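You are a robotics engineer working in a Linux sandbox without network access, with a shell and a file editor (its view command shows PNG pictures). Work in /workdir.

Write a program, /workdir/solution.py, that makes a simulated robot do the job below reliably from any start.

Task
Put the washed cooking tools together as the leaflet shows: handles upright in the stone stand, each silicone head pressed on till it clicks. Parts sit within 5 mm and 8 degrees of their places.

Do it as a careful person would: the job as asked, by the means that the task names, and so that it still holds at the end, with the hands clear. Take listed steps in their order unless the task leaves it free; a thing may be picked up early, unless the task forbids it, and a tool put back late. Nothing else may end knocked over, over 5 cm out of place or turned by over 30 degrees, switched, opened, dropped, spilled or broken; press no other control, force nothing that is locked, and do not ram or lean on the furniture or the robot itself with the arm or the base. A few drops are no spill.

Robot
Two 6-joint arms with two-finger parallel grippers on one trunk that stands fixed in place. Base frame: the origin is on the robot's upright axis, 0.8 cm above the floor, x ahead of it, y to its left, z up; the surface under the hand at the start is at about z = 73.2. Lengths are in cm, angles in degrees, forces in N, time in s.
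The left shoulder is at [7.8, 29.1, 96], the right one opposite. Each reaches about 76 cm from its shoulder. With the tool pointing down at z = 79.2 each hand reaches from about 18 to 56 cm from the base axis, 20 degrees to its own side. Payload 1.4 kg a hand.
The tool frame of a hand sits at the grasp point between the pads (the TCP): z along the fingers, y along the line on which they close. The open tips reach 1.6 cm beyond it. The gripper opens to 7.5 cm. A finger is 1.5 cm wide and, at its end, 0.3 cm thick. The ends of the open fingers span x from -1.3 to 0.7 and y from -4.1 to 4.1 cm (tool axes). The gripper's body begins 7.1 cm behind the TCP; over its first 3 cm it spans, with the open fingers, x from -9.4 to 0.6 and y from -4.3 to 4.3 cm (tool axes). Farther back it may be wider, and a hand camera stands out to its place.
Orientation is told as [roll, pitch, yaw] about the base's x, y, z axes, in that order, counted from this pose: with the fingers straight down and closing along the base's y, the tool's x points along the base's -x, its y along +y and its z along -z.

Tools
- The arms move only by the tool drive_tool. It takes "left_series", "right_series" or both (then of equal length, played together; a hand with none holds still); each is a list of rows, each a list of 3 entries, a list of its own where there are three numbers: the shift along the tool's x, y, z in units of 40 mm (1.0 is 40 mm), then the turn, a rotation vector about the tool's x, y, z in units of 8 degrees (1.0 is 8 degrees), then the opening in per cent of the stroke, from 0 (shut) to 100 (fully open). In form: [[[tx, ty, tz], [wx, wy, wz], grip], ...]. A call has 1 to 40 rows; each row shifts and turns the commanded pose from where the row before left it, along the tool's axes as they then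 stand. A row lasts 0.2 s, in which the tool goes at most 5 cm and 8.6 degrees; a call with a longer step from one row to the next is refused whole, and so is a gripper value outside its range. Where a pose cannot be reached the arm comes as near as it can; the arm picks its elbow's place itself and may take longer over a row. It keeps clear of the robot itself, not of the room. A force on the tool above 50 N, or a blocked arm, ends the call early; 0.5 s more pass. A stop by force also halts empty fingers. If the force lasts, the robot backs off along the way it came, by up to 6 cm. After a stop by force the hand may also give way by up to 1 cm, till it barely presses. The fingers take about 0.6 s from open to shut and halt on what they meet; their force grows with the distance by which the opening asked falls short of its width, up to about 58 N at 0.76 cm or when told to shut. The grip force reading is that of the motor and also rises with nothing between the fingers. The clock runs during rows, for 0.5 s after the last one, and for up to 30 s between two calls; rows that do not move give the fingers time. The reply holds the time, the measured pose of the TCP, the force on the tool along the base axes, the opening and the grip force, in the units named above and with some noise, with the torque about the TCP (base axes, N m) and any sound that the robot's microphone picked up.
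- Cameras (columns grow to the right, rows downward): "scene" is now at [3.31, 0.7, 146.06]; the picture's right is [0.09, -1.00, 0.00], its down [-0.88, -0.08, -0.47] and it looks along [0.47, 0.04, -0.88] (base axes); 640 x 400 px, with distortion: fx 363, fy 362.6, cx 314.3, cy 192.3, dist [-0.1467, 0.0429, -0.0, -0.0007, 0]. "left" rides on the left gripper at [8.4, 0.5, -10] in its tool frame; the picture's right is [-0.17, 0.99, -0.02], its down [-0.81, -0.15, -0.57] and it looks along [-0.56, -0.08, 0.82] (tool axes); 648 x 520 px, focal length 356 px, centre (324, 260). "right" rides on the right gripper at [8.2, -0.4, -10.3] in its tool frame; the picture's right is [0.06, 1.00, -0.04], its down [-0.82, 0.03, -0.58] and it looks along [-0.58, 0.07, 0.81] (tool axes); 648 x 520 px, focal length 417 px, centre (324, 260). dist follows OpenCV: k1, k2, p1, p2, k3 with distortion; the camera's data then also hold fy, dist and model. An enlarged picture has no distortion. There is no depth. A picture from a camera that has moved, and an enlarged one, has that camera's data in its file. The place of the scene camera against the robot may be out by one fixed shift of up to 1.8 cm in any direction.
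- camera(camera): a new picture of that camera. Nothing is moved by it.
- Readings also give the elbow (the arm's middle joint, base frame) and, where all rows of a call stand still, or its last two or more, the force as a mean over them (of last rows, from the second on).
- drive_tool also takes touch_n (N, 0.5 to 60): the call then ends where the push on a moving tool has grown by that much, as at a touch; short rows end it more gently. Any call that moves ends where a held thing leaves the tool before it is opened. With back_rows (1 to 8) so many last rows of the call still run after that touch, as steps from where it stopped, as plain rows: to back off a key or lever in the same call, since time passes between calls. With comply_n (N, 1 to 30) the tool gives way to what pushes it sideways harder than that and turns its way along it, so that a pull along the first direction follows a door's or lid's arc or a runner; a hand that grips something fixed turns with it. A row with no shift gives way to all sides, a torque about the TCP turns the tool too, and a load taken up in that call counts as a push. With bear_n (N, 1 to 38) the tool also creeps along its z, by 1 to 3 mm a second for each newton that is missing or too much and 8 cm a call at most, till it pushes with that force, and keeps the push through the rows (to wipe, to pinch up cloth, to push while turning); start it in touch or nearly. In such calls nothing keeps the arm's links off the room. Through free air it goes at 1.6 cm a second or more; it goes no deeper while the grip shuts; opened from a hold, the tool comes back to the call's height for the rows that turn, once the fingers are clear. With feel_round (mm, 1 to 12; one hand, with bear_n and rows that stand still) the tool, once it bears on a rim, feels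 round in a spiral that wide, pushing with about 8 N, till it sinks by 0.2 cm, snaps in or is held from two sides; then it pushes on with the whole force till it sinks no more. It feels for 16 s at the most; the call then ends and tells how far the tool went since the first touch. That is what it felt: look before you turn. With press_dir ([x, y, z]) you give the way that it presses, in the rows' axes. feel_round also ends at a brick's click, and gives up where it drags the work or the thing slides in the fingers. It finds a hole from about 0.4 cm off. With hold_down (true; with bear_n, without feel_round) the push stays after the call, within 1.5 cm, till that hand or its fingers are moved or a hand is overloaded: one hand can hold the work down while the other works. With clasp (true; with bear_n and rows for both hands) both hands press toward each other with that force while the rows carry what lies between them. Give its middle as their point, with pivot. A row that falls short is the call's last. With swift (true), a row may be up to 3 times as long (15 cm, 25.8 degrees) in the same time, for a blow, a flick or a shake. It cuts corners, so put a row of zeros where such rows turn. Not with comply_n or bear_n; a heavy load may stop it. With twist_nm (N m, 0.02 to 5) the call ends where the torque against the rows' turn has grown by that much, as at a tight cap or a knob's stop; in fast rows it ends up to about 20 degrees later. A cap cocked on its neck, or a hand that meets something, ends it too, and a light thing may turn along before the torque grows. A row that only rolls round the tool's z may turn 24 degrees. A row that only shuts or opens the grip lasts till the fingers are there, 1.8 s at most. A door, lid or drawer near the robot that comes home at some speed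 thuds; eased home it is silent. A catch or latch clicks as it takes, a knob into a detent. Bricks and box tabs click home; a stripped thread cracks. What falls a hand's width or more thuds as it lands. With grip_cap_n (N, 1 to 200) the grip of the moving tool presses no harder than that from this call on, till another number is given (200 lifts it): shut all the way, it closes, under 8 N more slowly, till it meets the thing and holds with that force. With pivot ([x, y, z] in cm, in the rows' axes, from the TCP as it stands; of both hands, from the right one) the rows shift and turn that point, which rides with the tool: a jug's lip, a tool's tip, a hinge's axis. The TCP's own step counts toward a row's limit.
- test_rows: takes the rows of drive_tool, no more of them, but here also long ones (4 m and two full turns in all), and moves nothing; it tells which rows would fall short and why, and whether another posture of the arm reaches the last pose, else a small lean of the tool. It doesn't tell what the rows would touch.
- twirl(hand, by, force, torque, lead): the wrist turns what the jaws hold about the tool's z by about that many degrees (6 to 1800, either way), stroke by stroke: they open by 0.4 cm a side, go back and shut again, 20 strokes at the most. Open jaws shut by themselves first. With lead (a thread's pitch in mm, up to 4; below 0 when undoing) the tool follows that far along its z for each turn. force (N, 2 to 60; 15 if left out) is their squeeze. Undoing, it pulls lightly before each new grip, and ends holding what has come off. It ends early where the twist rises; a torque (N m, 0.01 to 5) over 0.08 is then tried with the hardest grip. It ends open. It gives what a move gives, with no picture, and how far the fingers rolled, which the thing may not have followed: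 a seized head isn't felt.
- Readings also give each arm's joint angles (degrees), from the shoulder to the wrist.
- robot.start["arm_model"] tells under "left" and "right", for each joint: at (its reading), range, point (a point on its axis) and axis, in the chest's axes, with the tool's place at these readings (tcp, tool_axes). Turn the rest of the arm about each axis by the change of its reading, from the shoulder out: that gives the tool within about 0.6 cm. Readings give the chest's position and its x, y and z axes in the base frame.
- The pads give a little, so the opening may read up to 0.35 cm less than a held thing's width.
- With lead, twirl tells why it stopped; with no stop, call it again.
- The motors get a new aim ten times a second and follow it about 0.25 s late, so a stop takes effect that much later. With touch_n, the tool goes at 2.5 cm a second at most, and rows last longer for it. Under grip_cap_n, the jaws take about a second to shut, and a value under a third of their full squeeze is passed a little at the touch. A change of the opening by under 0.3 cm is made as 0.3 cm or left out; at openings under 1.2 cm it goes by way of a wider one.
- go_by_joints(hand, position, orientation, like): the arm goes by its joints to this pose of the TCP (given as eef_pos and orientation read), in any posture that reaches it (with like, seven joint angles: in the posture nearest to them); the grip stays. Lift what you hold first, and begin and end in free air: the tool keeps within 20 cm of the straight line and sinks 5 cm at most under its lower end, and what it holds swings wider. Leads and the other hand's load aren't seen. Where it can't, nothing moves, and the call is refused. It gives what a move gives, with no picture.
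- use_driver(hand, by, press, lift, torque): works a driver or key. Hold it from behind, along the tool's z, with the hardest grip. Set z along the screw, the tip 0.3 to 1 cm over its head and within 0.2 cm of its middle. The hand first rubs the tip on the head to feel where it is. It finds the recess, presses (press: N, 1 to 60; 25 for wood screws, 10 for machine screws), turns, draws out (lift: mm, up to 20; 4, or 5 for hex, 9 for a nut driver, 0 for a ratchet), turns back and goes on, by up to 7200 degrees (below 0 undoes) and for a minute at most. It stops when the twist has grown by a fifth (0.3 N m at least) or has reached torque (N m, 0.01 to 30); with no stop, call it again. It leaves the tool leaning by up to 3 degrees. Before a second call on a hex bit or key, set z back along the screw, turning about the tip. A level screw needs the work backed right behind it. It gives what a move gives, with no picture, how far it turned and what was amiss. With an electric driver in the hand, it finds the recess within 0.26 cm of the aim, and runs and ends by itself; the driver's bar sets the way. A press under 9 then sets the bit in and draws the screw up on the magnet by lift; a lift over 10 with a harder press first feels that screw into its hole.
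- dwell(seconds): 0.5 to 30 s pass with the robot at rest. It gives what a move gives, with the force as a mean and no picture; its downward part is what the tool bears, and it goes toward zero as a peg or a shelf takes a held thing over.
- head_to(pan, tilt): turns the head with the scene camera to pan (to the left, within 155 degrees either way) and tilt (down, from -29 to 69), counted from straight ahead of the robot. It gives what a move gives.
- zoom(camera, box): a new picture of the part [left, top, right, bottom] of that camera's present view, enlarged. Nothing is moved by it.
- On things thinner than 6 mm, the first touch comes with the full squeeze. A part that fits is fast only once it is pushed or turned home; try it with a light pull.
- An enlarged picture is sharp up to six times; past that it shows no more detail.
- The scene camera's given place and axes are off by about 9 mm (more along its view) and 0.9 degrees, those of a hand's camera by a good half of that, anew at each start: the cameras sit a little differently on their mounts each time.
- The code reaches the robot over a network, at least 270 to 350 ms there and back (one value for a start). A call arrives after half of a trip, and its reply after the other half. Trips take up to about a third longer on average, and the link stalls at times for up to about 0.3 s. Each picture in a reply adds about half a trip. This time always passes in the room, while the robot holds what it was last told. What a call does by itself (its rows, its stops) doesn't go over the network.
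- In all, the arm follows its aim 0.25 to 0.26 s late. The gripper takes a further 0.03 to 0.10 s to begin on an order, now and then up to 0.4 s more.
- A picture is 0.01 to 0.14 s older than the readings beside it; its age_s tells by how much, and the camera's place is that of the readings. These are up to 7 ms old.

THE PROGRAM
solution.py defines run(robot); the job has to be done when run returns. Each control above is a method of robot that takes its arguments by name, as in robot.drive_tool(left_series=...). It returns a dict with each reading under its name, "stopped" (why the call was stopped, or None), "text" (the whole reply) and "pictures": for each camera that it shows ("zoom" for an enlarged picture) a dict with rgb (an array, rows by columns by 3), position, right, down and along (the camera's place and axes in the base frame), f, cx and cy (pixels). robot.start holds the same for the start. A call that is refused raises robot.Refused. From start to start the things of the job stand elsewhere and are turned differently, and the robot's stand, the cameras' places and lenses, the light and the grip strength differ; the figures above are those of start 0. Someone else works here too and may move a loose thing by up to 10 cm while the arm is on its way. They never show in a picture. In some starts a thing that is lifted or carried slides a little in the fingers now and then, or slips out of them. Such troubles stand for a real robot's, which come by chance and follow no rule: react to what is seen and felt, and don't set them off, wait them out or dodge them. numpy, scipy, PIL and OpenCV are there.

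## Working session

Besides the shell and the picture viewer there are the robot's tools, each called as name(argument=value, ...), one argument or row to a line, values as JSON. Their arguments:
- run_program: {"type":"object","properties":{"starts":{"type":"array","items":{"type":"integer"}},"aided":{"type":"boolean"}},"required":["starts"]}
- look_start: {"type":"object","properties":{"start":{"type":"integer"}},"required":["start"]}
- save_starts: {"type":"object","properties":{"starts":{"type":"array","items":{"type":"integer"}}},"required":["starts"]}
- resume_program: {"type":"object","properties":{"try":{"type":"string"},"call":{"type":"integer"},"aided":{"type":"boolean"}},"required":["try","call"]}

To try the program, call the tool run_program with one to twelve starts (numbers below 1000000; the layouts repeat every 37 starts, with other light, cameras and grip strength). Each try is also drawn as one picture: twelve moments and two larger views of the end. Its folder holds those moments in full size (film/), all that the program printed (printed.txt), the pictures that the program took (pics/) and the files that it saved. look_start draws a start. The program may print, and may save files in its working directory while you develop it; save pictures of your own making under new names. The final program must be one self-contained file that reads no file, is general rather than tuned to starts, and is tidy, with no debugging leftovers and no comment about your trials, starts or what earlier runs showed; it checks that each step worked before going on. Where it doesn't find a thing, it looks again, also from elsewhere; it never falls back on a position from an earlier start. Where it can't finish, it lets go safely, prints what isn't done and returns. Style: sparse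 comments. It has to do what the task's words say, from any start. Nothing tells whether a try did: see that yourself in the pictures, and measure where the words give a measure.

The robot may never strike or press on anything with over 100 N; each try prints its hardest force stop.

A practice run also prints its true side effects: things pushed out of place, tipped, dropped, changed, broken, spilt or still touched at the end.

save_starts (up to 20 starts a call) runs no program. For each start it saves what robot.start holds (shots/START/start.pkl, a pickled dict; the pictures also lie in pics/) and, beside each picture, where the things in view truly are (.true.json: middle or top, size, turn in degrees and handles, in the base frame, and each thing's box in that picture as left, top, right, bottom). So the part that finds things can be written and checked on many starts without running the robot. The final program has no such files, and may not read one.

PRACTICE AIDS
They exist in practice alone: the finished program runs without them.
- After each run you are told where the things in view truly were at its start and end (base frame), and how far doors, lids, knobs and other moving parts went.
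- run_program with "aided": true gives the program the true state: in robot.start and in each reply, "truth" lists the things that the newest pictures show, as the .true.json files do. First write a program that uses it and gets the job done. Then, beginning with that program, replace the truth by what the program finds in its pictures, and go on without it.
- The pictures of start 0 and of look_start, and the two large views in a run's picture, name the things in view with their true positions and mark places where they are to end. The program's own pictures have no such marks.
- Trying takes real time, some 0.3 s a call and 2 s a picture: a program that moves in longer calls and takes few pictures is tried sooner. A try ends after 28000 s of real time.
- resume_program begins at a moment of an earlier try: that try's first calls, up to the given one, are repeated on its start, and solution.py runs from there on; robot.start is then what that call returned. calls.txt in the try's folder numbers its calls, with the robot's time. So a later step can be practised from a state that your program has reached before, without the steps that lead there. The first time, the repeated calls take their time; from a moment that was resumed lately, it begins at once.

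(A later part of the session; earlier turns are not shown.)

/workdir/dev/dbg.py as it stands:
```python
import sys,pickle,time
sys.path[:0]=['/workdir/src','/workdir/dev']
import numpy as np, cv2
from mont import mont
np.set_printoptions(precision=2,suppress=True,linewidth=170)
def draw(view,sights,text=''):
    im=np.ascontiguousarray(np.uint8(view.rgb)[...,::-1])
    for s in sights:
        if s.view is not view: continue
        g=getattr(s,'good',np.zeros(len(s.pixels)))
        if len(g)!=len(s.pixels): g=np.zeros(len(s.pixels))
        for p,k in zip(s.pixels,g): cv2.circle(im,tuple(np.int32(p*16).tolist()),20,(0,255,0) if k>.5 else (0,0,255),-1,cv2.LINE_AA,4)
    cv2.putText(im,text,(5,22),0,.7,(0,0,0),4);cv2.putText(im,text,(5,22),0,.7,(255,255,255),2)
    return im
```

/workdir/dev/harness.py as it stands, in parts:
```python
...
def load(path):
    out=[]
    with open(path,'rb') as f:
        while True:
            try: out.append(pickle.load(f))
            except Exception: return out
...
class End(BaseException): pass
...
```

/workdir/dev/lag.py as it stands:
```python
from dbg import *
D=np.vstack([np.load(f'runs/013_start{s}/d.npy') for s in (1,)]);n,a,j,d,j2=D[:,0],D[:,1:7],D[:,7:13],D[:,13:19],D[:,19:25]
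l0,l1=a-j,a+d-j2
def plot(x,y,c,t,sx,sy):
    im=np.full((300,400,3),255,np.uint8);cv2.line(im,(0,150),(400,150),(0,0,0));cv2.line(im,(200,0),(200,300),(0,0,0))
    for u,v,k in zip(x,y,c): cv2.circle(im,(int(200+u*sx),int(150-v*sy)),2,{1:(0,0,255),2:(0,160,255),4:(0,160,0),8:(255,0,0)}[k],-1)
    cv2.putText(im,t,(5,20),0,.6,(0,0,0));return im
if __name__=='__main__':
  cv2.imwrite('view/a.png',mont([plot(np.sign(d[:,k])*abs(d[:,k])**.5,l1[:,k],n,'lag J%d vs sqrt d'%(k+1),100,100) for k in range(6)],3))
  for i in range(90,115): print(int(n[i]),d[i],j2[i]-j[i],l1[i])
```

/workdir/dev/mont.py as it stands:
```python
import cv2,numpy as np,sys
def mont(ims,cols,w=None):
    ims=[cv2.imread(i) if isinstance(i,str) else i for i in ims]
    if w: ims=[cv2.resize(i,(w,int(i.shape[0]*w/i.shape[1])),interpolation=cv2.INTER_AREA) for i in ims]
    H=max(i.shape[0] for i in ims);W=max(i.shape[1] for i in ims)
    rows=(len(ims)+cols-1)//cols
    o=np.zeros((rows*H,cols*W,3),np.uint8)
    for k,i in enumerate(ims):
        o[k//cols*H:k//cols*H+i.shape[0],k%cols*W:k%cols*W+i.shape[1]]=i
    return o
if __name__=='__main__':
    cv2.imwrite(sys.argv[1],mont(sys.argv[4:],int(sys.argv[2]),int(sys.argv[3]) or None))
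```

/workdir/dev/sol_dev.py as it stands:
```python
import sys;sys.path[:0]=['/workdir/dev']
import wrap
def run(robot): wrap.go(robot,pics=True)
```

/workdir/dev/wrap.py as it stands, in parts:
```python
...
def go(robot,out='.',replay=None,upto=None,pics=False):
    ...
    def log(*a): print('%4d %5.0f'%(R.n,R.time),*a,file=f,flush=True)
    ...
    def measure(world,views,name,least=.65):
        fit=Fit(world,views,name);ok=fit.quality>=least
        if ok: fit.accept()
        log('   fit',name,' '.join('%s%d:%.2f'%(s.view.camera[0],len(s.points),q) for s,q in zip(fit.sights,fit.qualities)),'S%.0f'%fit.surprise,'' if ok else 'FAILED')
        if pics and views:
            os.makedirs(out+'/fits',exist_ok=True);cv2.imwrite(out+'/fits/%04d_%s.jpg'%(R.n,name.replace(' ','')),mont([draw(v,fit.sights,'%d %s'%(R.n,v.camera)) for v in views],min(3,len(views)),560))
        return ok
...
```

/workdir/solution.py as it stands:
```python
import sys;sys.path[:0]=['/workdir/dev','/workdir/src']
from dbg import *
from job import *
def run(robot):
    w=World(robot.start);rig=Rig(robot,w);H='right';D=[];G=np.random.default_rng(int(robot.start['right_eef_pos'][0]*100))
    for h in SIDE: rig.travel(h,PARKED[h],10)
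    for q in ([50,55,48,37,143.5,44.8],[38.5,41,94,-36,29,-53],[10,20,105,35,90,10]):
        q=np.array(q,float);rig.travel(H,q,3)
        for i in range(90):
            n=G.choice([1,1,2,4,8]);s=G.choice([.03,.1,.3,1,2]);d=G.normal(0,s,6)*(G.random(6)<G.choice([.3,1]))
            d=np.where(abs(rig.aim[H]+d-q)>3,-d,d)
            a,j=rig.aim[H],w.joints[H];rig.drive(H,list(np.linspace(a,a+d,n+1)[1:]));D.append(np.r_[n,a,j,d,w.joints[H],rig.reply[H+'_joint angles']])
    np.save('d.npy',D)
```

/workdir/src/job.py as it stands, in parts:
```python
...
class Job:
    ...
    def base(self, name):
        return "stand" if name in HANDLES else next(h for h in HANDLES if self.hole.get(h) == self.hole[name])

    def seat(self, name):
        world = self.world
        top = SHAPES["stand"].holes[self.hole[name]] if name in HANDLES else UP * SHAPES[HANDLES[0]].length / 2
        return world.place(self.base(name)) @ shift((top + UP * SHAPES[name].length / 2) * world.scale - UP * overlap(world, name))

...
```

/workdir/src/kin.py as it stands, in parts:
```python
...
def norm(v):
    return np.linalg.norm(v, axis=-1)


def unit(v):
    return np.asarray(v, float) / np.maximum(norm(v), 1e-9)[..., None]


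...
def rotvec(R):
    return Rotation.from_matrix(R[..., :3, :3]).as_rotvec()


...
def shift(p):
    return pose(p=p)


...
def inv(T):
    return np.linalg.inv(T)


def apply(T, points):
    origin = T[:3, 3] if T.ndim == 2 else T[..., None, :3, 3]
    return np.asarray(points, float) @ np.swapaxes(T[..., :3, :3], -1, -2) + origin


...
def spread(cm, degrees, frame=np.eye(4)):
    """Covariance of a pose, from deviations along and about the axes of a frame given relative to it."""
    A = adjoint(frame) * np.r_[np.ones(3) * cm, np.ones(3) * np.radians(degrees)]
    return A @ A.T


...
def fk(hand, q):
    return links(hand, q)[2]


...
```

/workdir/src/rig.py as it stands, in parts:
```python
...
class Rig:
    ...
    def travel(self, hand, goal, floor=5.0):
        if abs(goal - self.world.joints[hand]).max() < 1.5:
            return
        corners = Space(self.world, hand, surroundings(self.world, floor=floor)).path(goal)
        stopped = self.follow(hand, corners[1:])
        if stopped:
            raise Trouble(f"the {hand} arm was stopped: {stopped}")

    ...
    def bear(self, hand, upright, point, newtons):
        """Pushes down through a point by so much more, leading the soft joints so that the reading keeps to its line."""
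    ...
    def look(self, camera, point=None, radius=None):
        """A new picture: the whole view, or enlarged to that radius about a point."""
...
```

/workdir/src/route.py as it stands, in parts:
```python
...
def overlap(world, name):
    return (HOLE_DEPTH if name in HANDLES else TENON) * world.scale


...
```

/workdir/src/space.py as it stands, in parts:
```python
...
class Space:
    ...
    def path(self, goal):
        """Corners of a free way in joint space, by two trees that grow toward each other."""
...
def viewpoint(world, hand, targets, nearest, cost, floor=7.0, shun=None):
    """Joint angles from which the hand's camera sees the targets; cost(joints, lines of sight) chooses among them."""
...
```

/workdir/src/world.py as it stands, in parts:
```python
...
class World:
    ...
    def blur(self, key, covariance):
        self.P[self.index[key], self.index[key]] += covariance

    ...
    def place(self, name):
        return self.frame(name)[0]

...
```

View /workdir/view/a.png

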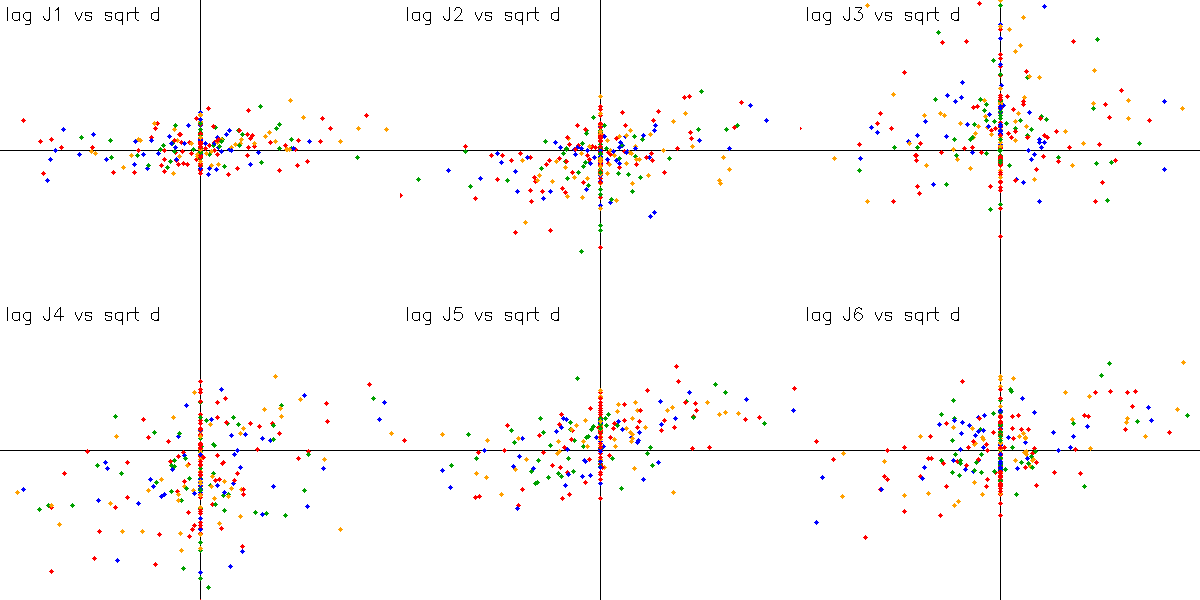

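```bash
cd /workdir && export OMP_NUM_THREADS=1 && cat > dev/lag2.py <<'EOF'
from lag import *
from kin import *
r=D[:,[25,26,28,29,30,31]]
for i in range(91,115): print(int(n[i]),d[i],r[i]-r[i-1],a[i]+d[i]-r[i])
for k in range(3):
    s=slice(90*k,90*k+90);E=inv(fk('right',r[s]))@fk('right',j2[s])
    print('ik-joint',(j2-r)[s].mean(0),(j2-r)[s].std(0),'pose',E[:,:3,3].std(0),np.degrees(rotvec(E)).std(0))
    print('cmd-joint',(a+d-r)[s].mean(0),(a+d-r)[s].std(0))
cv2.imwrite('view/a.png',mont([plot(np.sign(d[:,k])*abs(d[:,k])**.5,(a+d-r)[:,k],n,'lag J%d vs sqrt d'%(k+1),100,150) for k in range(6)],3))
EOF
python dev/lag2.py
```

```text
1 [-0.12 -0.05  1.32 -0.   -0.   -0.  ] [-0.1  0.1  1.6 -0.5 -0.2  0.1] [-0.12  0.31 -0.18 -0.14 -0.12  0.2 ]
1 [-0.01 -0.    0.13  0.    0.55  0.  ] [-0.1  0.   0.1  0.   0.2  0. ] [-0.03  0.31 -0.15 -0.14  0.23  0.2 ]
1 [ 0.49 -0.79  1.05  0.07 -0.    0.  ] [ 0.4 -0.4  1.2 -0.5  0.2  0.4] [ 0.06 -0.08 -0.3   0.43  0.03 -0.2 ]
4 [ 0.02 -0.01  0.01  0.   -0.03 -0.  ] [ 0.   0.  -0.1  0.   0.   0.1] [ 0.09 -0.09 -0.19  0.43  0.01 -0.3 ]
8 [ 0.   -0.01 -0.    0.01  0.    0.03] [0. 0. 0. 0. 0. 0.] [ 0.09 -0.1  -0.19  0.45  0.01 -0.27]
8 [-0.   -0.07  0.1   0.05 -0.   -0.  ] [ 0.1 -0.2  0.   0.   0.   0. ] [-0.01  0.04 -0.09  0.49  0.01 -0.27]
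1 [ 0.91 -0.26  0.   -0.   -0.   -0.  ] [ 0.9 -0.1 -0.2  0.3  0.   0. ] [-0.01 -0.12  0.11  0.19  0.01 -0.27]
2 [ 0.16 -0.23 -0.07  0.57  0.45 -0.21] [ 0.1 -0.1 -0.1  0.1  0.   0. ] [ 0.06 -0.26  0.14  0.67  0.46 -0.48]
1 [-0.03  0.    0.   -0.   -0.    0.  ] [-0.1  0.  -0.1  0.1  0.   0. ] [ 0.12 -0.26  0.24  0.57  0.46 -0.48]
1 [-2.45 -0.   -1.43  0.    0.   -0.  ] [-2.1 -0.3 -1.6  1.   0.3 -0.2] [-0.22  0.04  0.41 -0.43  0.16 -0.28]
2 [-0.    0.   -0.   -0.33 -0.   -0.  ] [-0.1  0.  -0.1  0.   0.  -0.3] [-0.12  0.04  0.51 -0.77  0.16  0.02]
8 [-0.32 -0.01 -0.28 -0.89 -0.75  0.08] [-0.4  0.   0.1 -1.5 -0.5  0.1] [-0.05  0.03  0.12 -0.16 -0.09 -0.01]
4 [ 0.16 -0.12  0.04 -0.19  0.02 -0.05] [ 0.1  0.  -0.1  0.   0.   0. ] [ 0.01 -0.09  0.26 -0.35 -0.07 -0.06]
4 [ 0.63 -3.3  -0.68 -1.05  2.71  3.5 ] [ 0.6 -3.1 -0.4 -1.3  2.4  3.2] [ 0.04 -0.29 -0.02 -0.1   0.24  0.24]
1 [-0.   -0.   -0.69 -0.   -0.    0.  ] [ 0.  -0.2 -0.7  0.1  0.  -0.1] [ 0.04 -0.09 -0.01 -0.2   0.24  0.34]
4 [-0.   -0.02  0.    0.    0.   -0.04] [0. 0. 0. 0. 0. 0.] [ 0.04 -0.11 -0.01 -0.2   0.24  0.3 ]
1 [ 0.24 -0.    0.48 -0.    0.   -0.  ] [ 0.3 -0.1  0.5 -0.3  0.1  0. ] [-0.02 -0.01 -0.03  0.1   0.14  0.3 ]
8 [ 0.03 -0.06  0.12  0.1  -0.   -0.05] [0.  0.  0.1 0.1 0.  0. ] [ 0.01 -0.07 -0.01  0.1   0.13  0.26]
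1 [ 0. -0. -0. -0. -0. -0.] [0.  0.  0.  0.1 0.  0. ] [ 0.01 -0.07 -0.01 -0.    0.13  0.25]
1 [ 0.    0.    0.   -0.    0.   -2.76] [ 0.  -0.2  0.1  0.   0.  -2.4] [ 0.01  0.13 -0.11 -0.    0.13 -0.1 ]
8 [ 1.19  0.3  -0.84  0.12 -2.49 -3.16] [ 1.1  0.2 -1.2  0.3 -2.2 -3. ] [ 0.11  0.24  0.25 -0.18 -0.16 -0.27]
4 [-0.08 -0.    0.34  0.11  0.25 -0.  ] [-0.1  0.1  0.6 -0.3  0.   0. ] [ 0.13  0.14 -0.01  0.23  0.1  -0.27]
2 [-0.38  0.85 -0.35  1.56  0.07  0.52] [-0.4  0.9 -0.7  1.9 -0.1 -0.1] [ 0.15  0.09  0.34 -0.11  0.26  0.35]
1 [ 0.   -0.01 -0.   -0.   -0.    0.  ] [0.1 0.  0.  0.  0.  0. ] [ 0.05  0.08  0.34 -0.11  0.26  0.35]
ik-joint [ 0.    0.01 -0.02  0.01 -0.   -0.  ] [0.03 0.09 0.17 0.15 0.05 0.06] pose [0.04 0.02 0.03] [0.06 0.04 0.06]
cmd-joint [-0.1  -0.2   0.54 -0.44 -0.05 -0.06] [0.1  0.33 0.66 0.47 0.26 0.27]
ik-joint [-0.    0.    0.    0.01  0.   -0.01] [0.03 0.04 0.06 0.09 0.05 0.06] pose [0.03 0.03 0.02] [0.04 0.03 0.05]
cmd-joint [ 0.04  0.07  0.02 -0.04  0.21 -0.05] [0.08 0.19 0.22 0.36 0.21 0.28]
ik-joint [-0.01  0.    0.   -0.01 -0.01 -0.01] [0.03 0.04 0.05 0.05 0.05 0.04] pose [0.03 0.02 0.02] [0.05 0.05 0.04]
cmd-joint [ 0.17 -0.08  0.22 -0.18  0.18  0.2 ] [0.12 0.16 0.23 0.32 0.22 0.27]
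```

View /workdir/view/a.png

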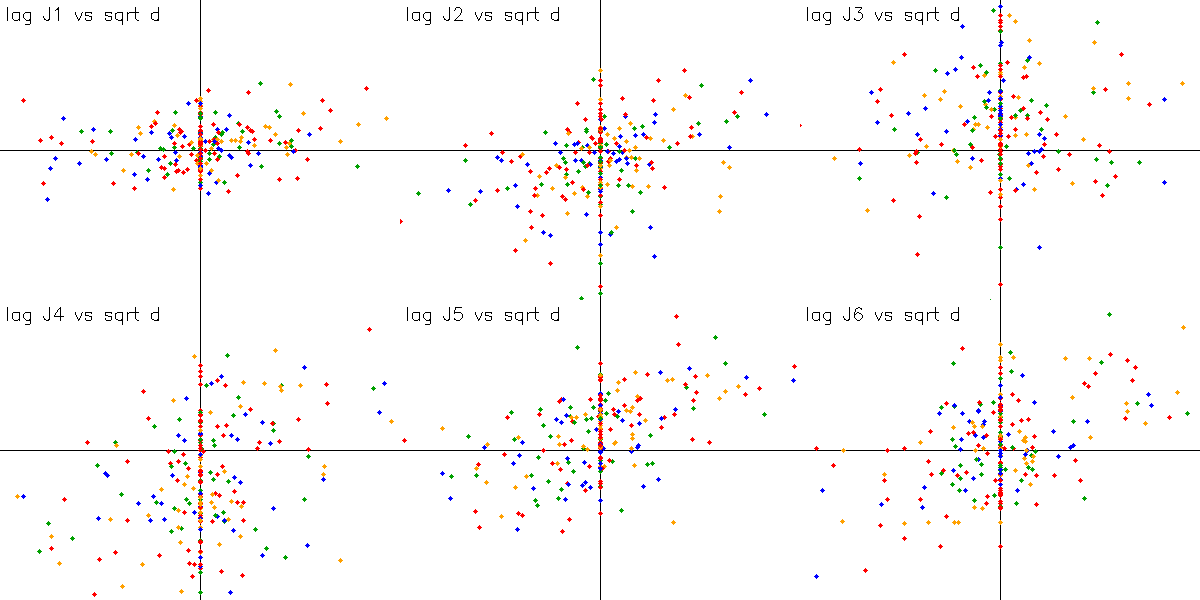

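```bash
cd /workdir && export OMP_NUM_THREADS=1 && cat > dev/lag3.py <<'EOF'
from lag import *
from kin import *
r=D[:,[25,26,28,29,30,31]];H='right'
def tw(A,B): return np.c_[(A[:,:3,3]-B[:,:3,3])*10,np.degrees(rotvec(A@inv(B)))]
m=(r+j2)/2;m0=np.vstack([j[:1],m[:-1]]);ok=np.arange(len(r))%90>0
e0,e1,st,mv=tw(fk(H,a),fk(H,m0)),tw(fk(H,a+d),fk(H,m)),tw(fk(H,a+d),fk(H,a)),tw(fk(H,m),fk(H,m0))
L=norm(st[:,:3])
for lo,hi in ((0,.3),(.3,1),(1,2),(2,4),(4,10),(10,99)):
    s=ok&(L>=lo)&(L<hi);X=np.c_[e0[s,:3].ravel(),st[s,:3].ravel()];y=mv[s,:3].ravel();c=np.linalg.lstsq(X,y)[0]
    print(lo,hi,s.sum(),'move = %.2f e0 + %.2f step'%tuple(c),'res',(y-X@c).reshape(-1,3).std(0),'e1',np.sqrt((e1[s]**2).mean(0)),[round(float(np.sqrt(((y-X@c).reshape(-1,3)[n[s]==k]**2).mean())),2) for k in (1,2,4,8)])
np.set_printoptions(precision=1)
for i in range(181,215): print(int(n[i]),st[i,:3],mv[i,:3],e1[i])
EOF
python dev/lag3.py
```

```text
0 0.3 60 move = 0.10 e0 + 0.82 step res [0.3  0.34 0.55] e1 [0.92 0.99 1.47 0.21 0.24 0.21] [0.34, 0.41, 0.55, 0.36]
0.3 1 41 move = 0.21 e0 + 0.88 step res [0.48 0.54 0.83] e1 [0.82 1.09 1.48 0.18 0.21 0.26] [0.54, 0.56, 0.79, 0.72]
1 2 31 move = 0.31 e0 + 0.75 step res [0.46 0.77 0.98] e1 [0.91 1.09 1.6  0.23 0.19 0.23] [0.92, 0.89, 0.62, 0.67]
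2 4 36 move = 0.49 e0 + 0.74 step res [0.58 0.71 1.17] e1 [0.97 0.95 1.49 0.24 0.19 0.27] [0.92, 0.67, 0.88, 1.1]
4 10 41 move = 0.80 e0 + 0.93 step res [0.69 0.73 1.36] e1 [0.83 0.86 1.42 0.19 0.2  0.21] [0.87, 0.98, 1.08, 1.19]
10 99 58 move = 0.53 e0 + 0.94 step res [0.89 0.79 1.39] e1 [1.27 1.11 1.81 0.22 0.28 0.31] [1.08, 1.18, 1.03, 0.92]
1 [-0.  0.  0.] [-0. -0.  0.] [ 0.6  0.3 -0.3 -0.3 -0.5 -0.3]
8 [-18.   -3.4 -13.7] [-14.9  -3.5 -13.4] [-2.5  0.5 -0.7 -0.3  0.5 -0.2]
1 [-9.1  6.9  0.9] [-9.   6.8 -0.6] [-2.6  0.5  0.9 -0.4  0.2  0.2]
1 [-0.1 -0.  -0.1] [ 0.   0.  -0.1] [-2.6  0.5  0.8 -0.4  0.3  0.2]
2 [-0.8  3.6  0. ] [-2.7  4.   1.1] [-0.7  0.  -0.2 -0.1 -0.   0. ]
8 [ 0.1 -0.8  0.6] [-0.6 -1.   0.4] [-0.   0.3 -0.1 -0.2 -0.   0. ]
4 [ 0.  -0.1 -0. ] [-0.3  0.5 -0. ] [ 0.3 -0.3 -0.  -0.2 -0.  -0.1]
2 [0.1 0.  0.2] [ 0.7 -0.3  0.5] [-0.4  0.  -0.3 -0.2 -0.  -0. ]
1 [0.2 0.  0. ] [-0.  -0.1 -0. ] [-0.2  0.2 -0.3 -0.2 -0.   0. ]
4 [11.7  9.2  5.9] [9.7 8.  5.5] [ 1.8  1.3  0.2  0.3 -0.5 -0.1]
1 [-0.3 -0.1 -0.2] [1.  0.1 0. ] [ 0.4  1.1 -0.1  0.2 -0.2  0. ]
1 [-0.2 -0.1 -0.1] [0.  0.  0.1] [ 0.2  0.9 -0.2  0.2 -0.1  0. ]
8 [0. 0. 0.] [-0.1 -0.  -0. ] [ 0.2  0.9 -0.2  0.2 -0.2  0. ]
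8 [-0.7  0.3 -0.7] [-0.9 -0.1 -1.2] [ 0.4  1.3  0.3  0.3 -0.1  0. ]
2 [ 5.9 -7.7 -6.7] [ 7.8 -7.8 -4.9] [-1.4  1.4 -1.4  0.6  0.1 -0.4]
8 [  2.5 -12.6  -0. ] [  2.3 -11.9  -0.9] [-1.1  0.8 -0.5 -0.1 -0.  -0.1]
4 [0.1 0.  0.1] [0. 0. 0.] [-1.1  0.8 -0.4 -0.1 -0.  -0.1]
2 [-4.6 14.6 -4.1] [-3.  12.5 -4.1] [-2.7  2.9 -0.4  0.1  0.1 -0.4]
1 [ 0.2 -0.1  0.8] [-1.1  1.  -0.3] [-1.3  1.8  0.6  0.2 -0.1 -0.4]
1 [-5.8 -4.6 -2.3] [-5.5 -4.1 -2.4] [-1.6  1.2  0.6 -0.  -0.1  0.2]
1 [ 4.1 -2.2 26.4] [ 3.4 -1.2 24.6] [-1.   0.2  2.4 -0.1 -0.1 -0.5]
2 [ 0.  -1.9 -0.1] [ 0.5 -2.4  1.1] [-1.4  0.7  1.1 -0.3 -0.1  0.2]
8 [ 0.  -0.1  0. ] [0.  0.1 0.3] [-1.4  0.6  0.8 -0.3 -0.   0.2]
4 [ 0.  -0.4  0.1] [ 0.  -0.2  0.3] [-1.4  0.4  0.6 -0.3 -0.1  0.1]
1 [9.9 3.2 4.4] [8.2 2.2 5.8] [ 0.3  1.3 -0.9 -0.1 -0.  -0.3]
1 [0.5 3.3 3.3] [2.4 2.9 3.2] [-1.5  1.7 -0.8 -0.2  0.1  0.3]
1 [0.2 0.  0. ] [-0.  -0.1 -0. ] [-1.4  1.8 -0.7 -0.3  0.1  0.3]
2 [-0.  -0.  -0.1] [-0.1  0.5  0.1] [-1.3  1.3 -0.8 -0.3  0.1  0.2]
8 [0. 0. 0.] [0. 0. 0.] [-1.3  1.3 -0.8 -0.3  0.1  0.2]
2 [-2.7 -0.5 -0.5] [-1.7 -0.2 -0.6] [-2.2  1.  -0.7 -0.3  0.4  0.1]
2 [11.   2.1  3.6] [7.8 1.5 3.3] [ 1.   1.6 -0.4  0.  -0.5  0.1]
1 [0.  0.  0.2] [ 1.  -0.4 -0. ] [ 0.1  2.  -0.2  0.1 -0.5  0.1]
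1 [0. 0. 0.] [0. 0. 0.] [ 0.1  2.  -0.2  0.1 -0.5  0.1]
8 [ 0.6 -2.9 -0. ] [ 0.4 -1.6 -0.9] [ 0.2  0.7  0.8  0.1 -0.3 -0.1]
```

```bash
cd /workdir && cp dev/sol_dev.py solution.py && awk '/PICK pink/,/Traceback/' runs/011_start0/trace.txt | grep -v '  \. ' | cut -c1-150; echo; grep -h GRIP runs/011_start[013]/trace.txt; echo; tail -48 runs/011_start1/trace.txt | head -32| cut -c1-150
```

```text
 394   572 PICK pink
 397   584    fit pink r165:0.90 S6 
 400   588    fit pink r165:0.77 S4 
 406   597 GRIP right pink t5.2/30u width 1.03 read 0.70 force 14
 409   599    fit pink r61:0.97 s80:0.99 S14 
 409   599 PASS_ON pink
 409   599 SET_IN pink
 414   611    fit pink r75:0.97 s94:0.98 l134:0.96 S12 
 414   611    fit handle 4 l39:1.00 S3 
 414   611   MISS pink [0.09 0.03 5.04] [ 0.2  0.1 -0.1]
 421   618    fit pink r71:0.93 s74:0.98 l134:0.97 S3 
 421   618    fit handle 4 l113:0.91 S1 
 421   618   MISS pink [-0.05 -0.05  3.37] [ 0.4 -0.1 -0. ]
 425   622    fit pink r70:0.93 s75:0.96 l136:0.96 S8 
 425   622    fit handle 4 l96:0.39 S2 FAILED
 425   622 Traceback (most recent call last):

  53   124 GRIP left handle 1 w3.3/90d width 1.97 read 1.85 force 50
  67   150 GRIP right handle 1 w9.0/60d width 1.98 read 1.85 force 58
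 132   236 GRIP left handle 2 w6.4/90d width 1.97 read 1.82 force 51
 147   261 GRIP right handle 2 w12.0/45d width 1.98 read 1.87 force 50
 214   347 GRIP left handle 3 w3.3/90d width 1.96 read 1.82 force 50
 229   373 GRIP right handle 3 w14.6/30d width 1.98 read 1.85 force 52
 311   472 GRIP left handle 4 w3.3/90d width 1.96 read 1.85 force 54
 326   500 GRIP right handle 4 w14.6/15d width 1.98 read 1.85 force 50
 406   597 GRIP right pink t5.2/30u width 1.03 read 0.70 force 14
  55   126 GRIP left handle 1 w8.6/90u width 1.79 read 1.68 force 50
  68   152 GRIP right handle 1 w12.0/30d width 1.80 read 1.68 force 49
 129   229 GRIP left handle 2 w2.6/90u width 1.78 read 1.65 force 49
 144   256 GRIP right handle 2 w14.6/30d width 1.79 read 1.65 force 55
 226   354 GRIP left handle 3 w6.2/105d width 1.78 read 1.65 force 48
 241   382 GRIP right handle 3 w14.6/30d width 1.79 read 1.68 force 55
 300   458 GRIP left handle 4 w8.8/75u width 1.78 read 1.65 force 52
 315   484 GRIP right handle 4 w14.6/30d width 1.78 read 1.68 force 55
  55   118 GRIP left handle 1 w11.7/135d width 1.93 read 1.79 force 58
  70   144 GRIP right handle 1 t14.6/60d width 1.22 read 1.10 force 59
 137   227 GRIP left handle 2 w9.3/90d width 1.93 read 1.79 force 58
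 152   252 GRIP right handle 2 w3.0/180d width 1.92 read 1.79 force 56
 170   283 GRIP left handle 2 t14.6/30d width 1.22 read 1.10 force 58
 251   376 GRIP left handle 3 w3.2/105d width 1.92 read 1.79 force 58
 266   400 GRIP right handle 3 w12.0/45d width 1.93 read 1.79 force 53
 334   482 GRIP left handle 4 w6.2/105d width 1.92 read 1.79 force 56
 349   507 GRIP right handle 4 w14.6/30d width 1.93 read 1.79 force 56
 424   599 GRIP right pink t3.2/45d width 1.59 read 0.91 force 59

 327   503       . r 5 [41.3  6.4 93.2] lag [ 0.14 -0.56  0.89 -1.13  0.35  0.2 ] F [5.1, 5.1, 0.8] g 1.68  
 328   505       . r 1 [41.5  6.9 93.4] lag [ 0.09  0.02  0.28 -0.73  0.19  0.23] F [-5.7, -5.4, -1.0] g 1.68  
 329   506       . r 1 [41.4  6.6 93. ] lag [ 0.27 -0.24  0.04 -0.38  0.34  0.3 ] F [3.8, 3.9, 0.2] g 1.68  
 330   507       . r 1 [41.3  6.7 93.2] lag [ 0.26 -0.36  0.37 -0.4   0.28  0.3 ] F [1.0, -0.6, -2.0] g 1.68  
 333   507    fit handle 4 r118:0.85 s90:1.00 l110:0.93 S12 
 333   507    fit stand r91:1.00 s60:0.83 l93:1.00 S19 
 333   507   MISS handle 4 [0.23 0.06 3.32] [-0.2 -0.2 -0.6]
 334   510       . r 3 [41.1  6.7 93.1] lag [ 0.09 -0.36  0.4  -0.6  -0.25 -0.04] F [3.1, 3.0, -0.2] g 1.68  
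 335   512       . r 1 [41.2  6.9 93.2] lag [ 0.07 -0.07  0.31 -0.73 -0.3  -0.07] F [-2.9, -4.1, -1.7] g 1.68  
 336   513       . r 1 [41.1  6.8 93.2] lag [ 0.07 -0.04  0.1  -0.57 -0.29 -0.08] F [4.8, 4.8, 0.6] g 1.68  
 339   513    fit handle 4 r112:0.87 s90:0.98 l107:0.94 S6 
 339   513    fit stand r95:1.00 s67:0.86 l91:0.99 S20 
 339   513   MISS handle 4 [ 0.06 -0.02  3.26] [-0.2 -0.1  0. ]
 340   516       . r 4 [41.   6.8 92. ] lag [ 0.12 -0.1   0.25 -0.5  -0.18  0.3 ] F [1.2, 1.7, -0.2] g 1.65  
 343   516    fit handle 4 r111:0.88 s48:1.00 l76:0.93 S2 
 343   516    fit stand r97:1.00 s45:0.91 l86:0.99 S22 
 343   516   MISS handle 4 [ 0.03 -0.03  2.17] [0.1 0.1 0.3]
 344   520       . r 5 [41.1  6.7 90.1] lag [ 0.25  0.46 -0.5   0.22  0.38  0.53] F [-0.6, -0.8, 1.7] g 1.65  
 347   520    fit handle 4 r103:0.87 s38:1.00 l60:0.94 S4 
 347   520    fit stand r73:1.00 s54:0.95 l87:1.00 S34 
 347   520   MISS handle 4 [ 0.06 -0.01  0.3 ] [0.2 0.1 0.6]
 348   523       . r 2 [41.2  6.7 89.9] lag [0.26 0.22 0.28 1.28 0.29 0.3 ] F [1.8, 0.7, 0.7] g 1.65  
 351   523    fit handle 4 r102:0.86 s39:1.00 l59:0.95 S2 
 351   523    fit stand r75:1.00 s54:0.99 l86:0.99 S35 
 351   523   MISS handle 4 [ 0.07 -0.03  0.11] [-0.1  0.1  0.7]
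 352   526       . r 2 [40.8  6.5 89.4] lag [0.22 0.26 0.17 2.22 0.26 0.11] F [-0.5, -0.9, 2.2] g 1.65  
 355   526    fit handle 4 r97:0.86 s37:1.00 l54:0.97 S2 
 355   526    fit stand r73:0.49 s52:0.46 l94:0.45 S12 FAILED
 355   526 Traceback (most recent call last):
  File "/workdir/dev/wrap.py", line 42, in go
    try: J.work()
         ~~~~~~^^
```

```bash
cd /workdir && python dev/mont.py view/a.png 1 1500 runs/011_start0/fits/0425_pink.jpg runs/011_start0/fits/0425_handle4.jpg runs/011_start1/fits/0355_stand.jpg runs/011_start3/fits/0432_pink.jpg
```

```text
(no output)
```

View /workdir/view/a.png

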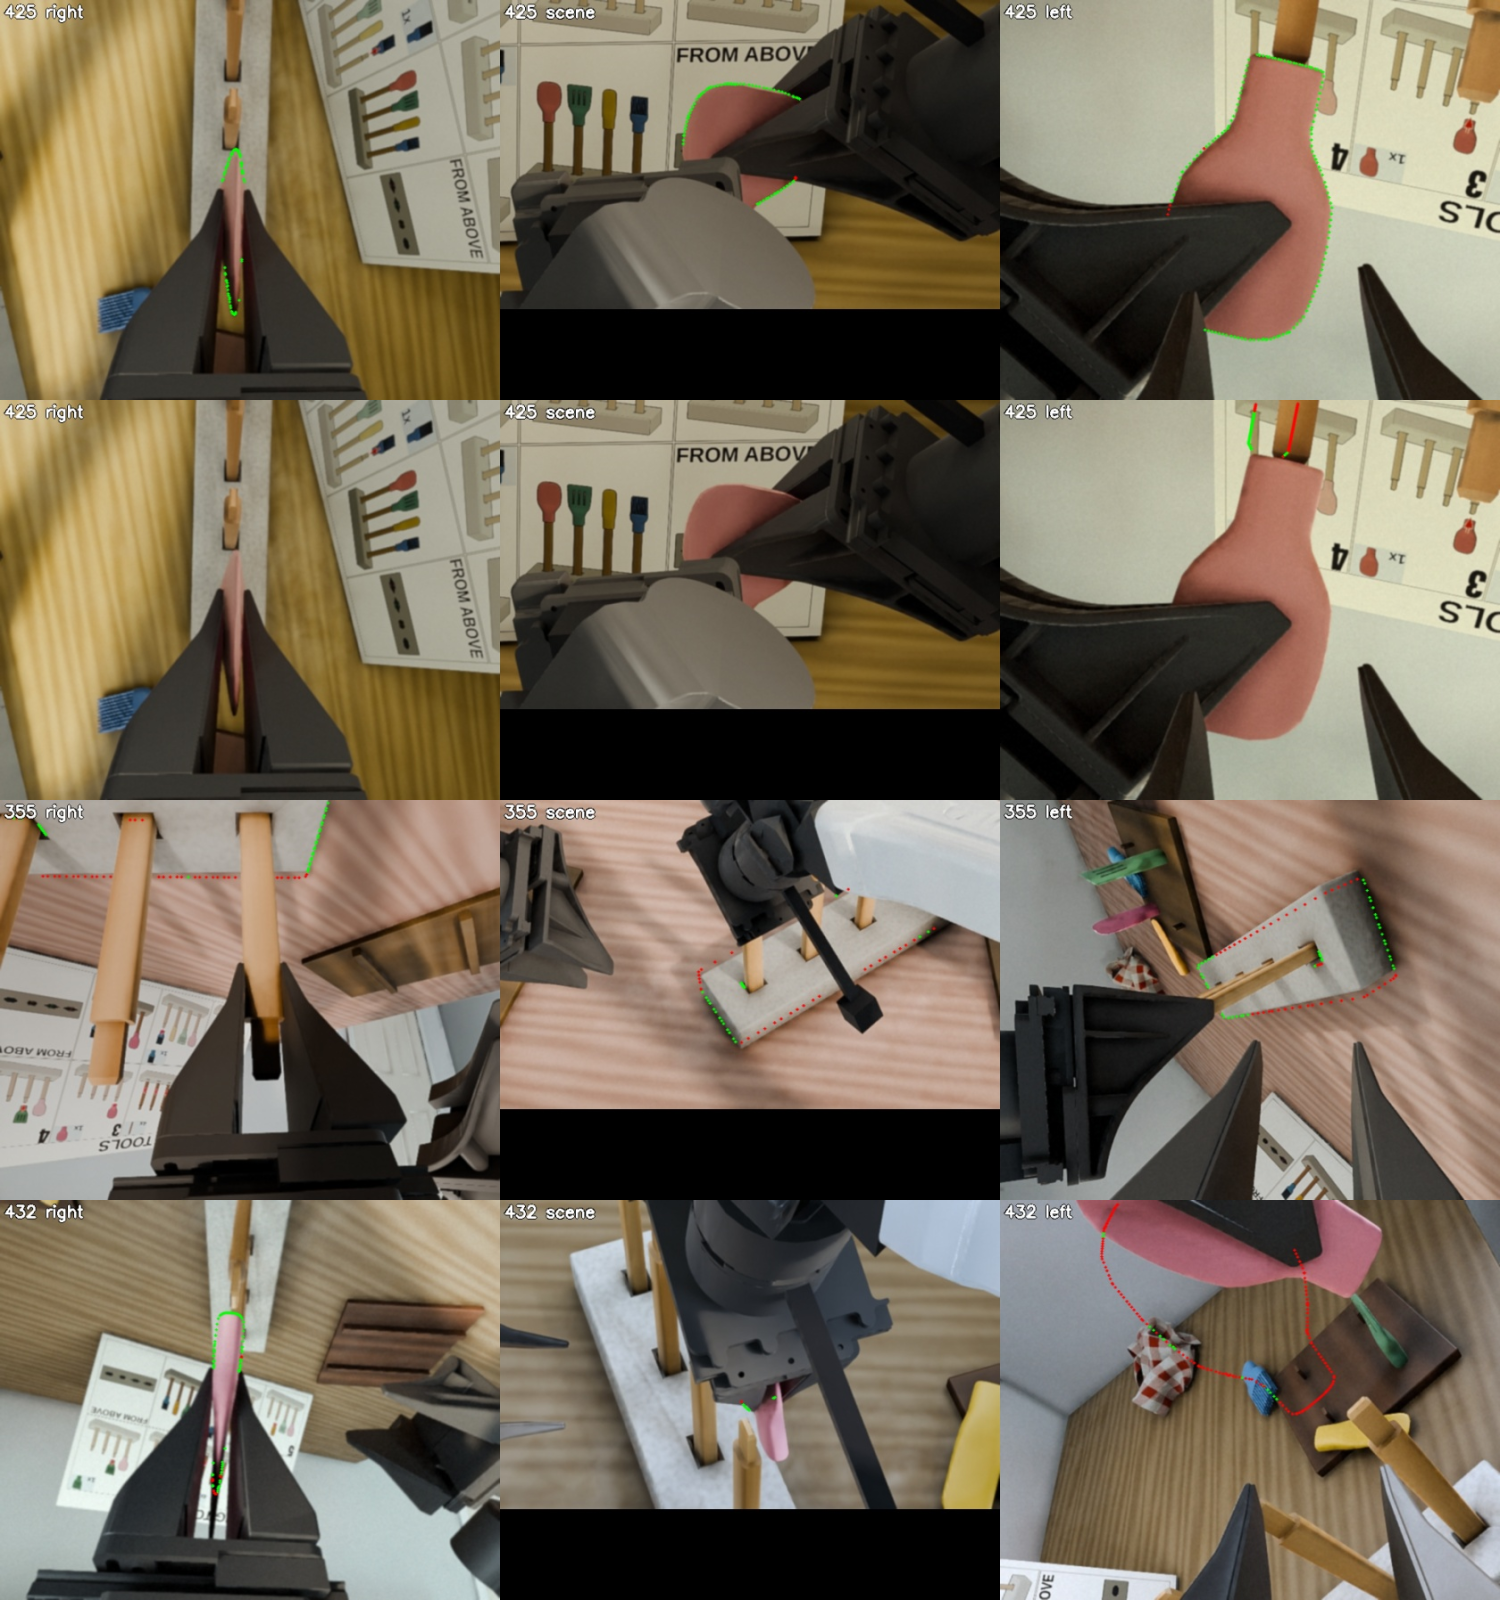

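```bash
cd /workdir && awk '/PICK pink/,/Traceback/' runs/011_start3/trace.txt | tail -17| cut -c1-150; awk '/GRIP right pink/,/Traceback/' runs/011_start0/trace.txt | grep '  \. ' | cut -c1-150; python dev/mont.py view/a.png 1 1300 runs/011_start0/fits/0414_handle4.jpg runs/011_start0/fits/0421_handle4.jpg runs/011_start3/fits/0427_pink.jpg
```

```text
 419   592       . r 5 [ 52.  -21.9  78.4] lag [ 0.03 -0.08 -0.12  0.07 -0.28 -0.4 ] F [1.5, 1.2, -0.9] g 3.12  
 420   593       . r 1 [ 52.2 -21.7  78.7] lag [ 0.03 -0.47  0.58 -0.3  -0.3  -0.29] F [-3.1, -1.7, -0.6] g 3.12  
 421   594       . r 1 [ 52.  -21.8  78.5] lag [-0.01 -0.52  0.44 -0.4  -0.24 -0.37] F [4.2, 2.5, -2.3] g 3.12  
 422   595       . r 1 [ 52.4 -21.8  78.8] lag [ 0.03 -0.45  0.21 -0.18 -0.27 -0.32] F [-3.0, -0.3, 0.3] g 3.12  
 423   598       . r 2 [ 52.4 -21.7  78.9] lag [-0.02 -0.25 -0.1   0.37 -0.17  0.04] F [3.6, 2.7, 0.2] g 1.29  
 424   599       . r 2 [ 52.5 -21.7  79. ] lag [-0.02 -0.32  0.33  0.05 -0.15 -0.02] F [-0.2, 0.3, -0.4] g 0.91  
 424   599 GRIP right pink t3.2/45d width 1.59 read 0.91 force 59
 425   601       . r 7 [ 52.6 -21.7  84.7] lag [ 0.03 -0.68  0.15  0.43 -0.09  0.13] F [-0.3, -1.0, -2.2] g 0.91  
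 427   601    fit pink r104:0.63 S13 FAILED
 427   601    fit pink r93:0.80 S13 
 427   601 PASS_ON pink
 427   601 SET_IN pink
 428   607       . l 17 [ 32.4  13.3 100.5] lag [-0.03 -0.24  0.09  0.25 -0.34  0.4 ] F [1.5, 1.7, 1.8] g 3.5  
 429   610       . r 14 [ 32.5   1.6 102.1] lag [ 0.11 -0.21  0.01  0.14 -0.23 -0.28] F [-2.6, -3.8, -3.5] g 0.91  
 432   610    fit pink r91:0.85 s46:0.45 l159:0.06 S4 FAILED
 432   610    fit pink r91:0.85 s10:0.67 l158:0.08 S27 FAILED
 432   610 Traceback (most recent call last):
 407   599       . r 7 [ 40.9 -42.7  87. ] lag [ 0.28  0.22 -0.66  0.75  0.12  0.33] F [4.2, -0.1, -2.2] g 0.7  
 410   605       . l 18 [ 37.9  -7.5 100.3] lag [ 0.04 -0.22  0.9  -0.92  0.28  0.2 ] F [0.6, -0.6, 3.1] g 3.54  
 411   611       . r 26 [ 47.7 -10.4 101.7] lag [ 0.16  0.09 -0.47  0.24  0.24  0.46] F [-1.6, -0.1, -2.6] g 0.78  
 415   615       . r 5 [ 47.4 -10.4  99.7] lag [ 0.13  0.51 -1.16  0.57  0.22  0.25] F [4.4, -0.5, 1.1] g 0.86  
 416   616       . r 1 [ 47.6 -10.2 100.3] lag [-0.01 -0.04 -0.72  0.23  0.2   0.11] F [-0.7, -0.5, -2.3] g 0.86  
 417   617       . r 1 [ 47.5 -10.4  99.9] lag [-0.12  0.26 -0.22  0.03 -0.05 -0.09] F [-5.9, -1.5, -2.3] g 0.86  
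 418   618       . r 1 [ 47.6 -10.3 100.1] lag [ 0.07  0.3  -0.18 -0.15 -0.1  -0.1 ] F [-6.0, -1.5, -2.4] g 0.86  
 422   622       . r 4 [ 47.8 -10.   99.6] lag [ 0.03  0.58 -0.06  1.02  1.41 -0.4 ] F [-1.7, 1.0, 4.8] g 0.86  
```

View /workdir/view/a.png

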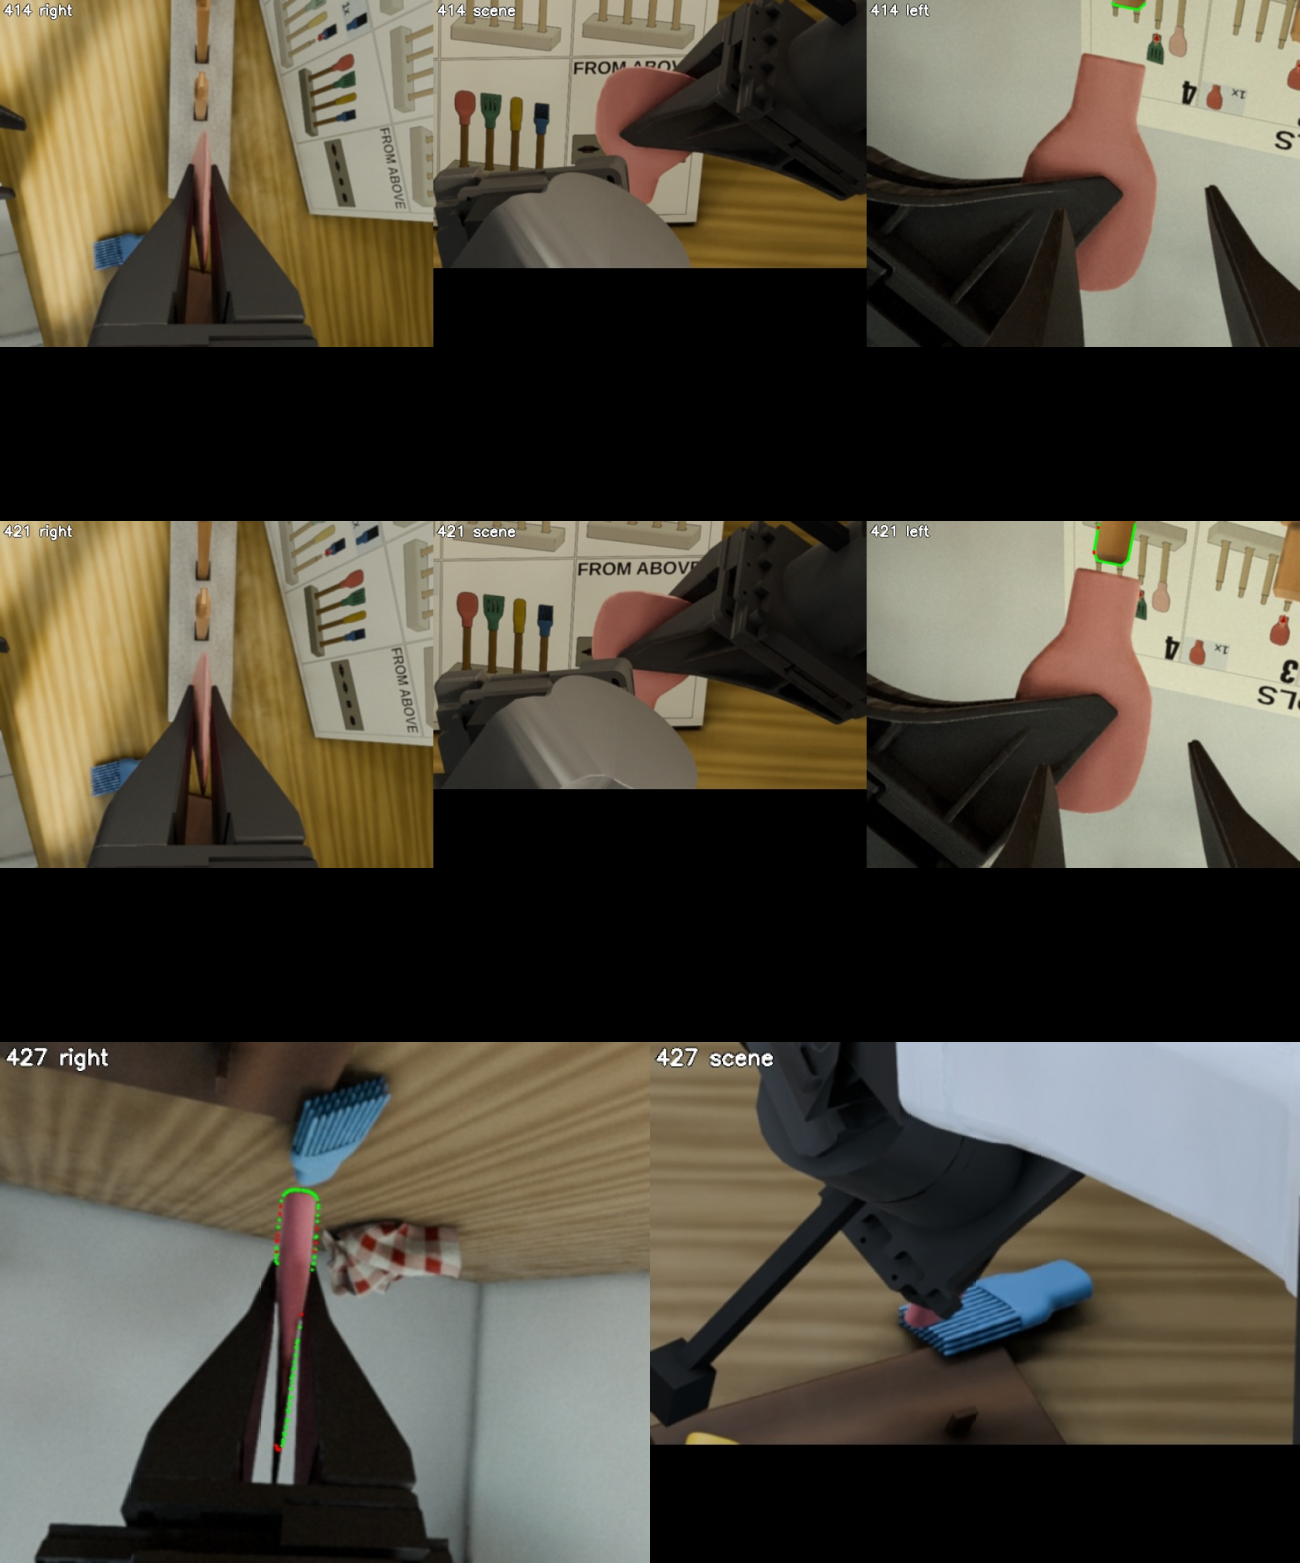

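```bash
cd /workdir && export OMP_NUM_THREADS=1 && python - <<'EOF'
import sys;sys.path.insert(0,'dev');import harness
L=harness.load('runs/011_start0/log.pkl')
print([(i,r['right_gripper_width'],r['right_gripper_force']) for i,(n,k,r) in enumerate(L) if i>403 and 'time_s' in r])
EOF
cat > solution.py <<'EOF'
import sys;sys.path[:0]=['/workdir/dev']
import wrap,job
from job import *
from harness import End
def run(robot):
    o=job.Rig.glide
    def glide(rig,hand,goal,pace=.35):
        if rig.robot.n==421: job.Rig.glide=o;exp(rig,sys._getframe(1).f_locals['self']);raise End()
        return o(rig,hand,goal,pace)
    job.Rig.glide=glide
    wrap.go(robot,pics=True,replay='/workdir/runs/011_start0/log.pkl',upto=421)
def exp(rig,J):
    w=J.world;name='pink';hand='right';base=J.base(name);foot=-UP*SHAPES[name].length/2*w.scale;depth=overlap(w,name);f=open('exp.txt','w')
    entry=apply(J.seat(name),foot)+UP*depth;X=w.place('stand')[:3,1]
    def above(h): return shift(UP*(depth+h))@J.seat(name)@inv(w.value[name])
    def obs(tag,blur=0):
        if blur:
            w.blur(name,spread([.1,.02,.1],[.3,1,.3],inv(w.value[name])));w.blur(base,spread(.02,1.2,shift(-UP*8)));w.blur('stand',spread([.1,.1,0],[.1,0,.5]));w.blur((hand,'slack'),SLACK)
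        v=[rig.look(hand),rig.look('left',entry,11)];ok=[job.measure(w,v,n,.5) for n in (name,base,'stand')]
        t=[t for t in rig.robot.truth if 'pink' in t['name'] or 'beech' in t['name'] and t['centre'][1]<-8];r=rig.reply
        D=inv(J.seat(name))@w.place(name)
        print(rig.robot.n,tag,all(ok),apply(D,foot)-foot,np.degrees(rotvec(D)).round(1),[(x['centre'],x['tilt']) for x in t],r['right_contact_force'],r['right_gripper_width'],r['right_gripper_force'],[l for l in r['text'].split('\n') if not l.startswith(('left','right','chest','head','time'))],file=f,flush=True)
        return apply(D,foot)-foot
    w.blur(base,spread(.02,1.5,shift(-UP*8)));obs('first')
    q=viewpoint(w,'left',entry+np.outer([-1,.5,2],UP),20,lambda q,l:.02*norm(l)+2*abs(unit(l)@X)+2*(-unit(l)[:,2]-.5).clip(0));rig.travel('left',q);obs('second')
    for i in range(3):
        rig.glide(hand,above(.3),.2)
        if norm(obs('low')[:2])<.07: break
    up=fk(hand,w.joints[hand]);rig.glide(hand,above(-.3),.2);obs('touch',1)
    for i in range(36):
        rig.bear(hand,up,apply(w.value[name],foot),1);rig.bear(hand,up,apply(w.value[name],foot),0)
        if norm((fk(hand,w.joints[hand])-up)[:2,3])>1.5: break
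        if i<8 or i%2: obs(i,1)
EOF
```

```text
[(404, 2.63, 0.0), (405, 0.7, 14.3), (406, 0.7, 14.5), (407, 0.7, 14.1), (410, 0.7, 13.9), (411, 0.78, 20.2), (415, 0.86, 23.2), (416, 0.86, 23.5), (417, 0.86, 23.2), (418, 0.86, 23.5), (422, 0.86, 23.5)]
```

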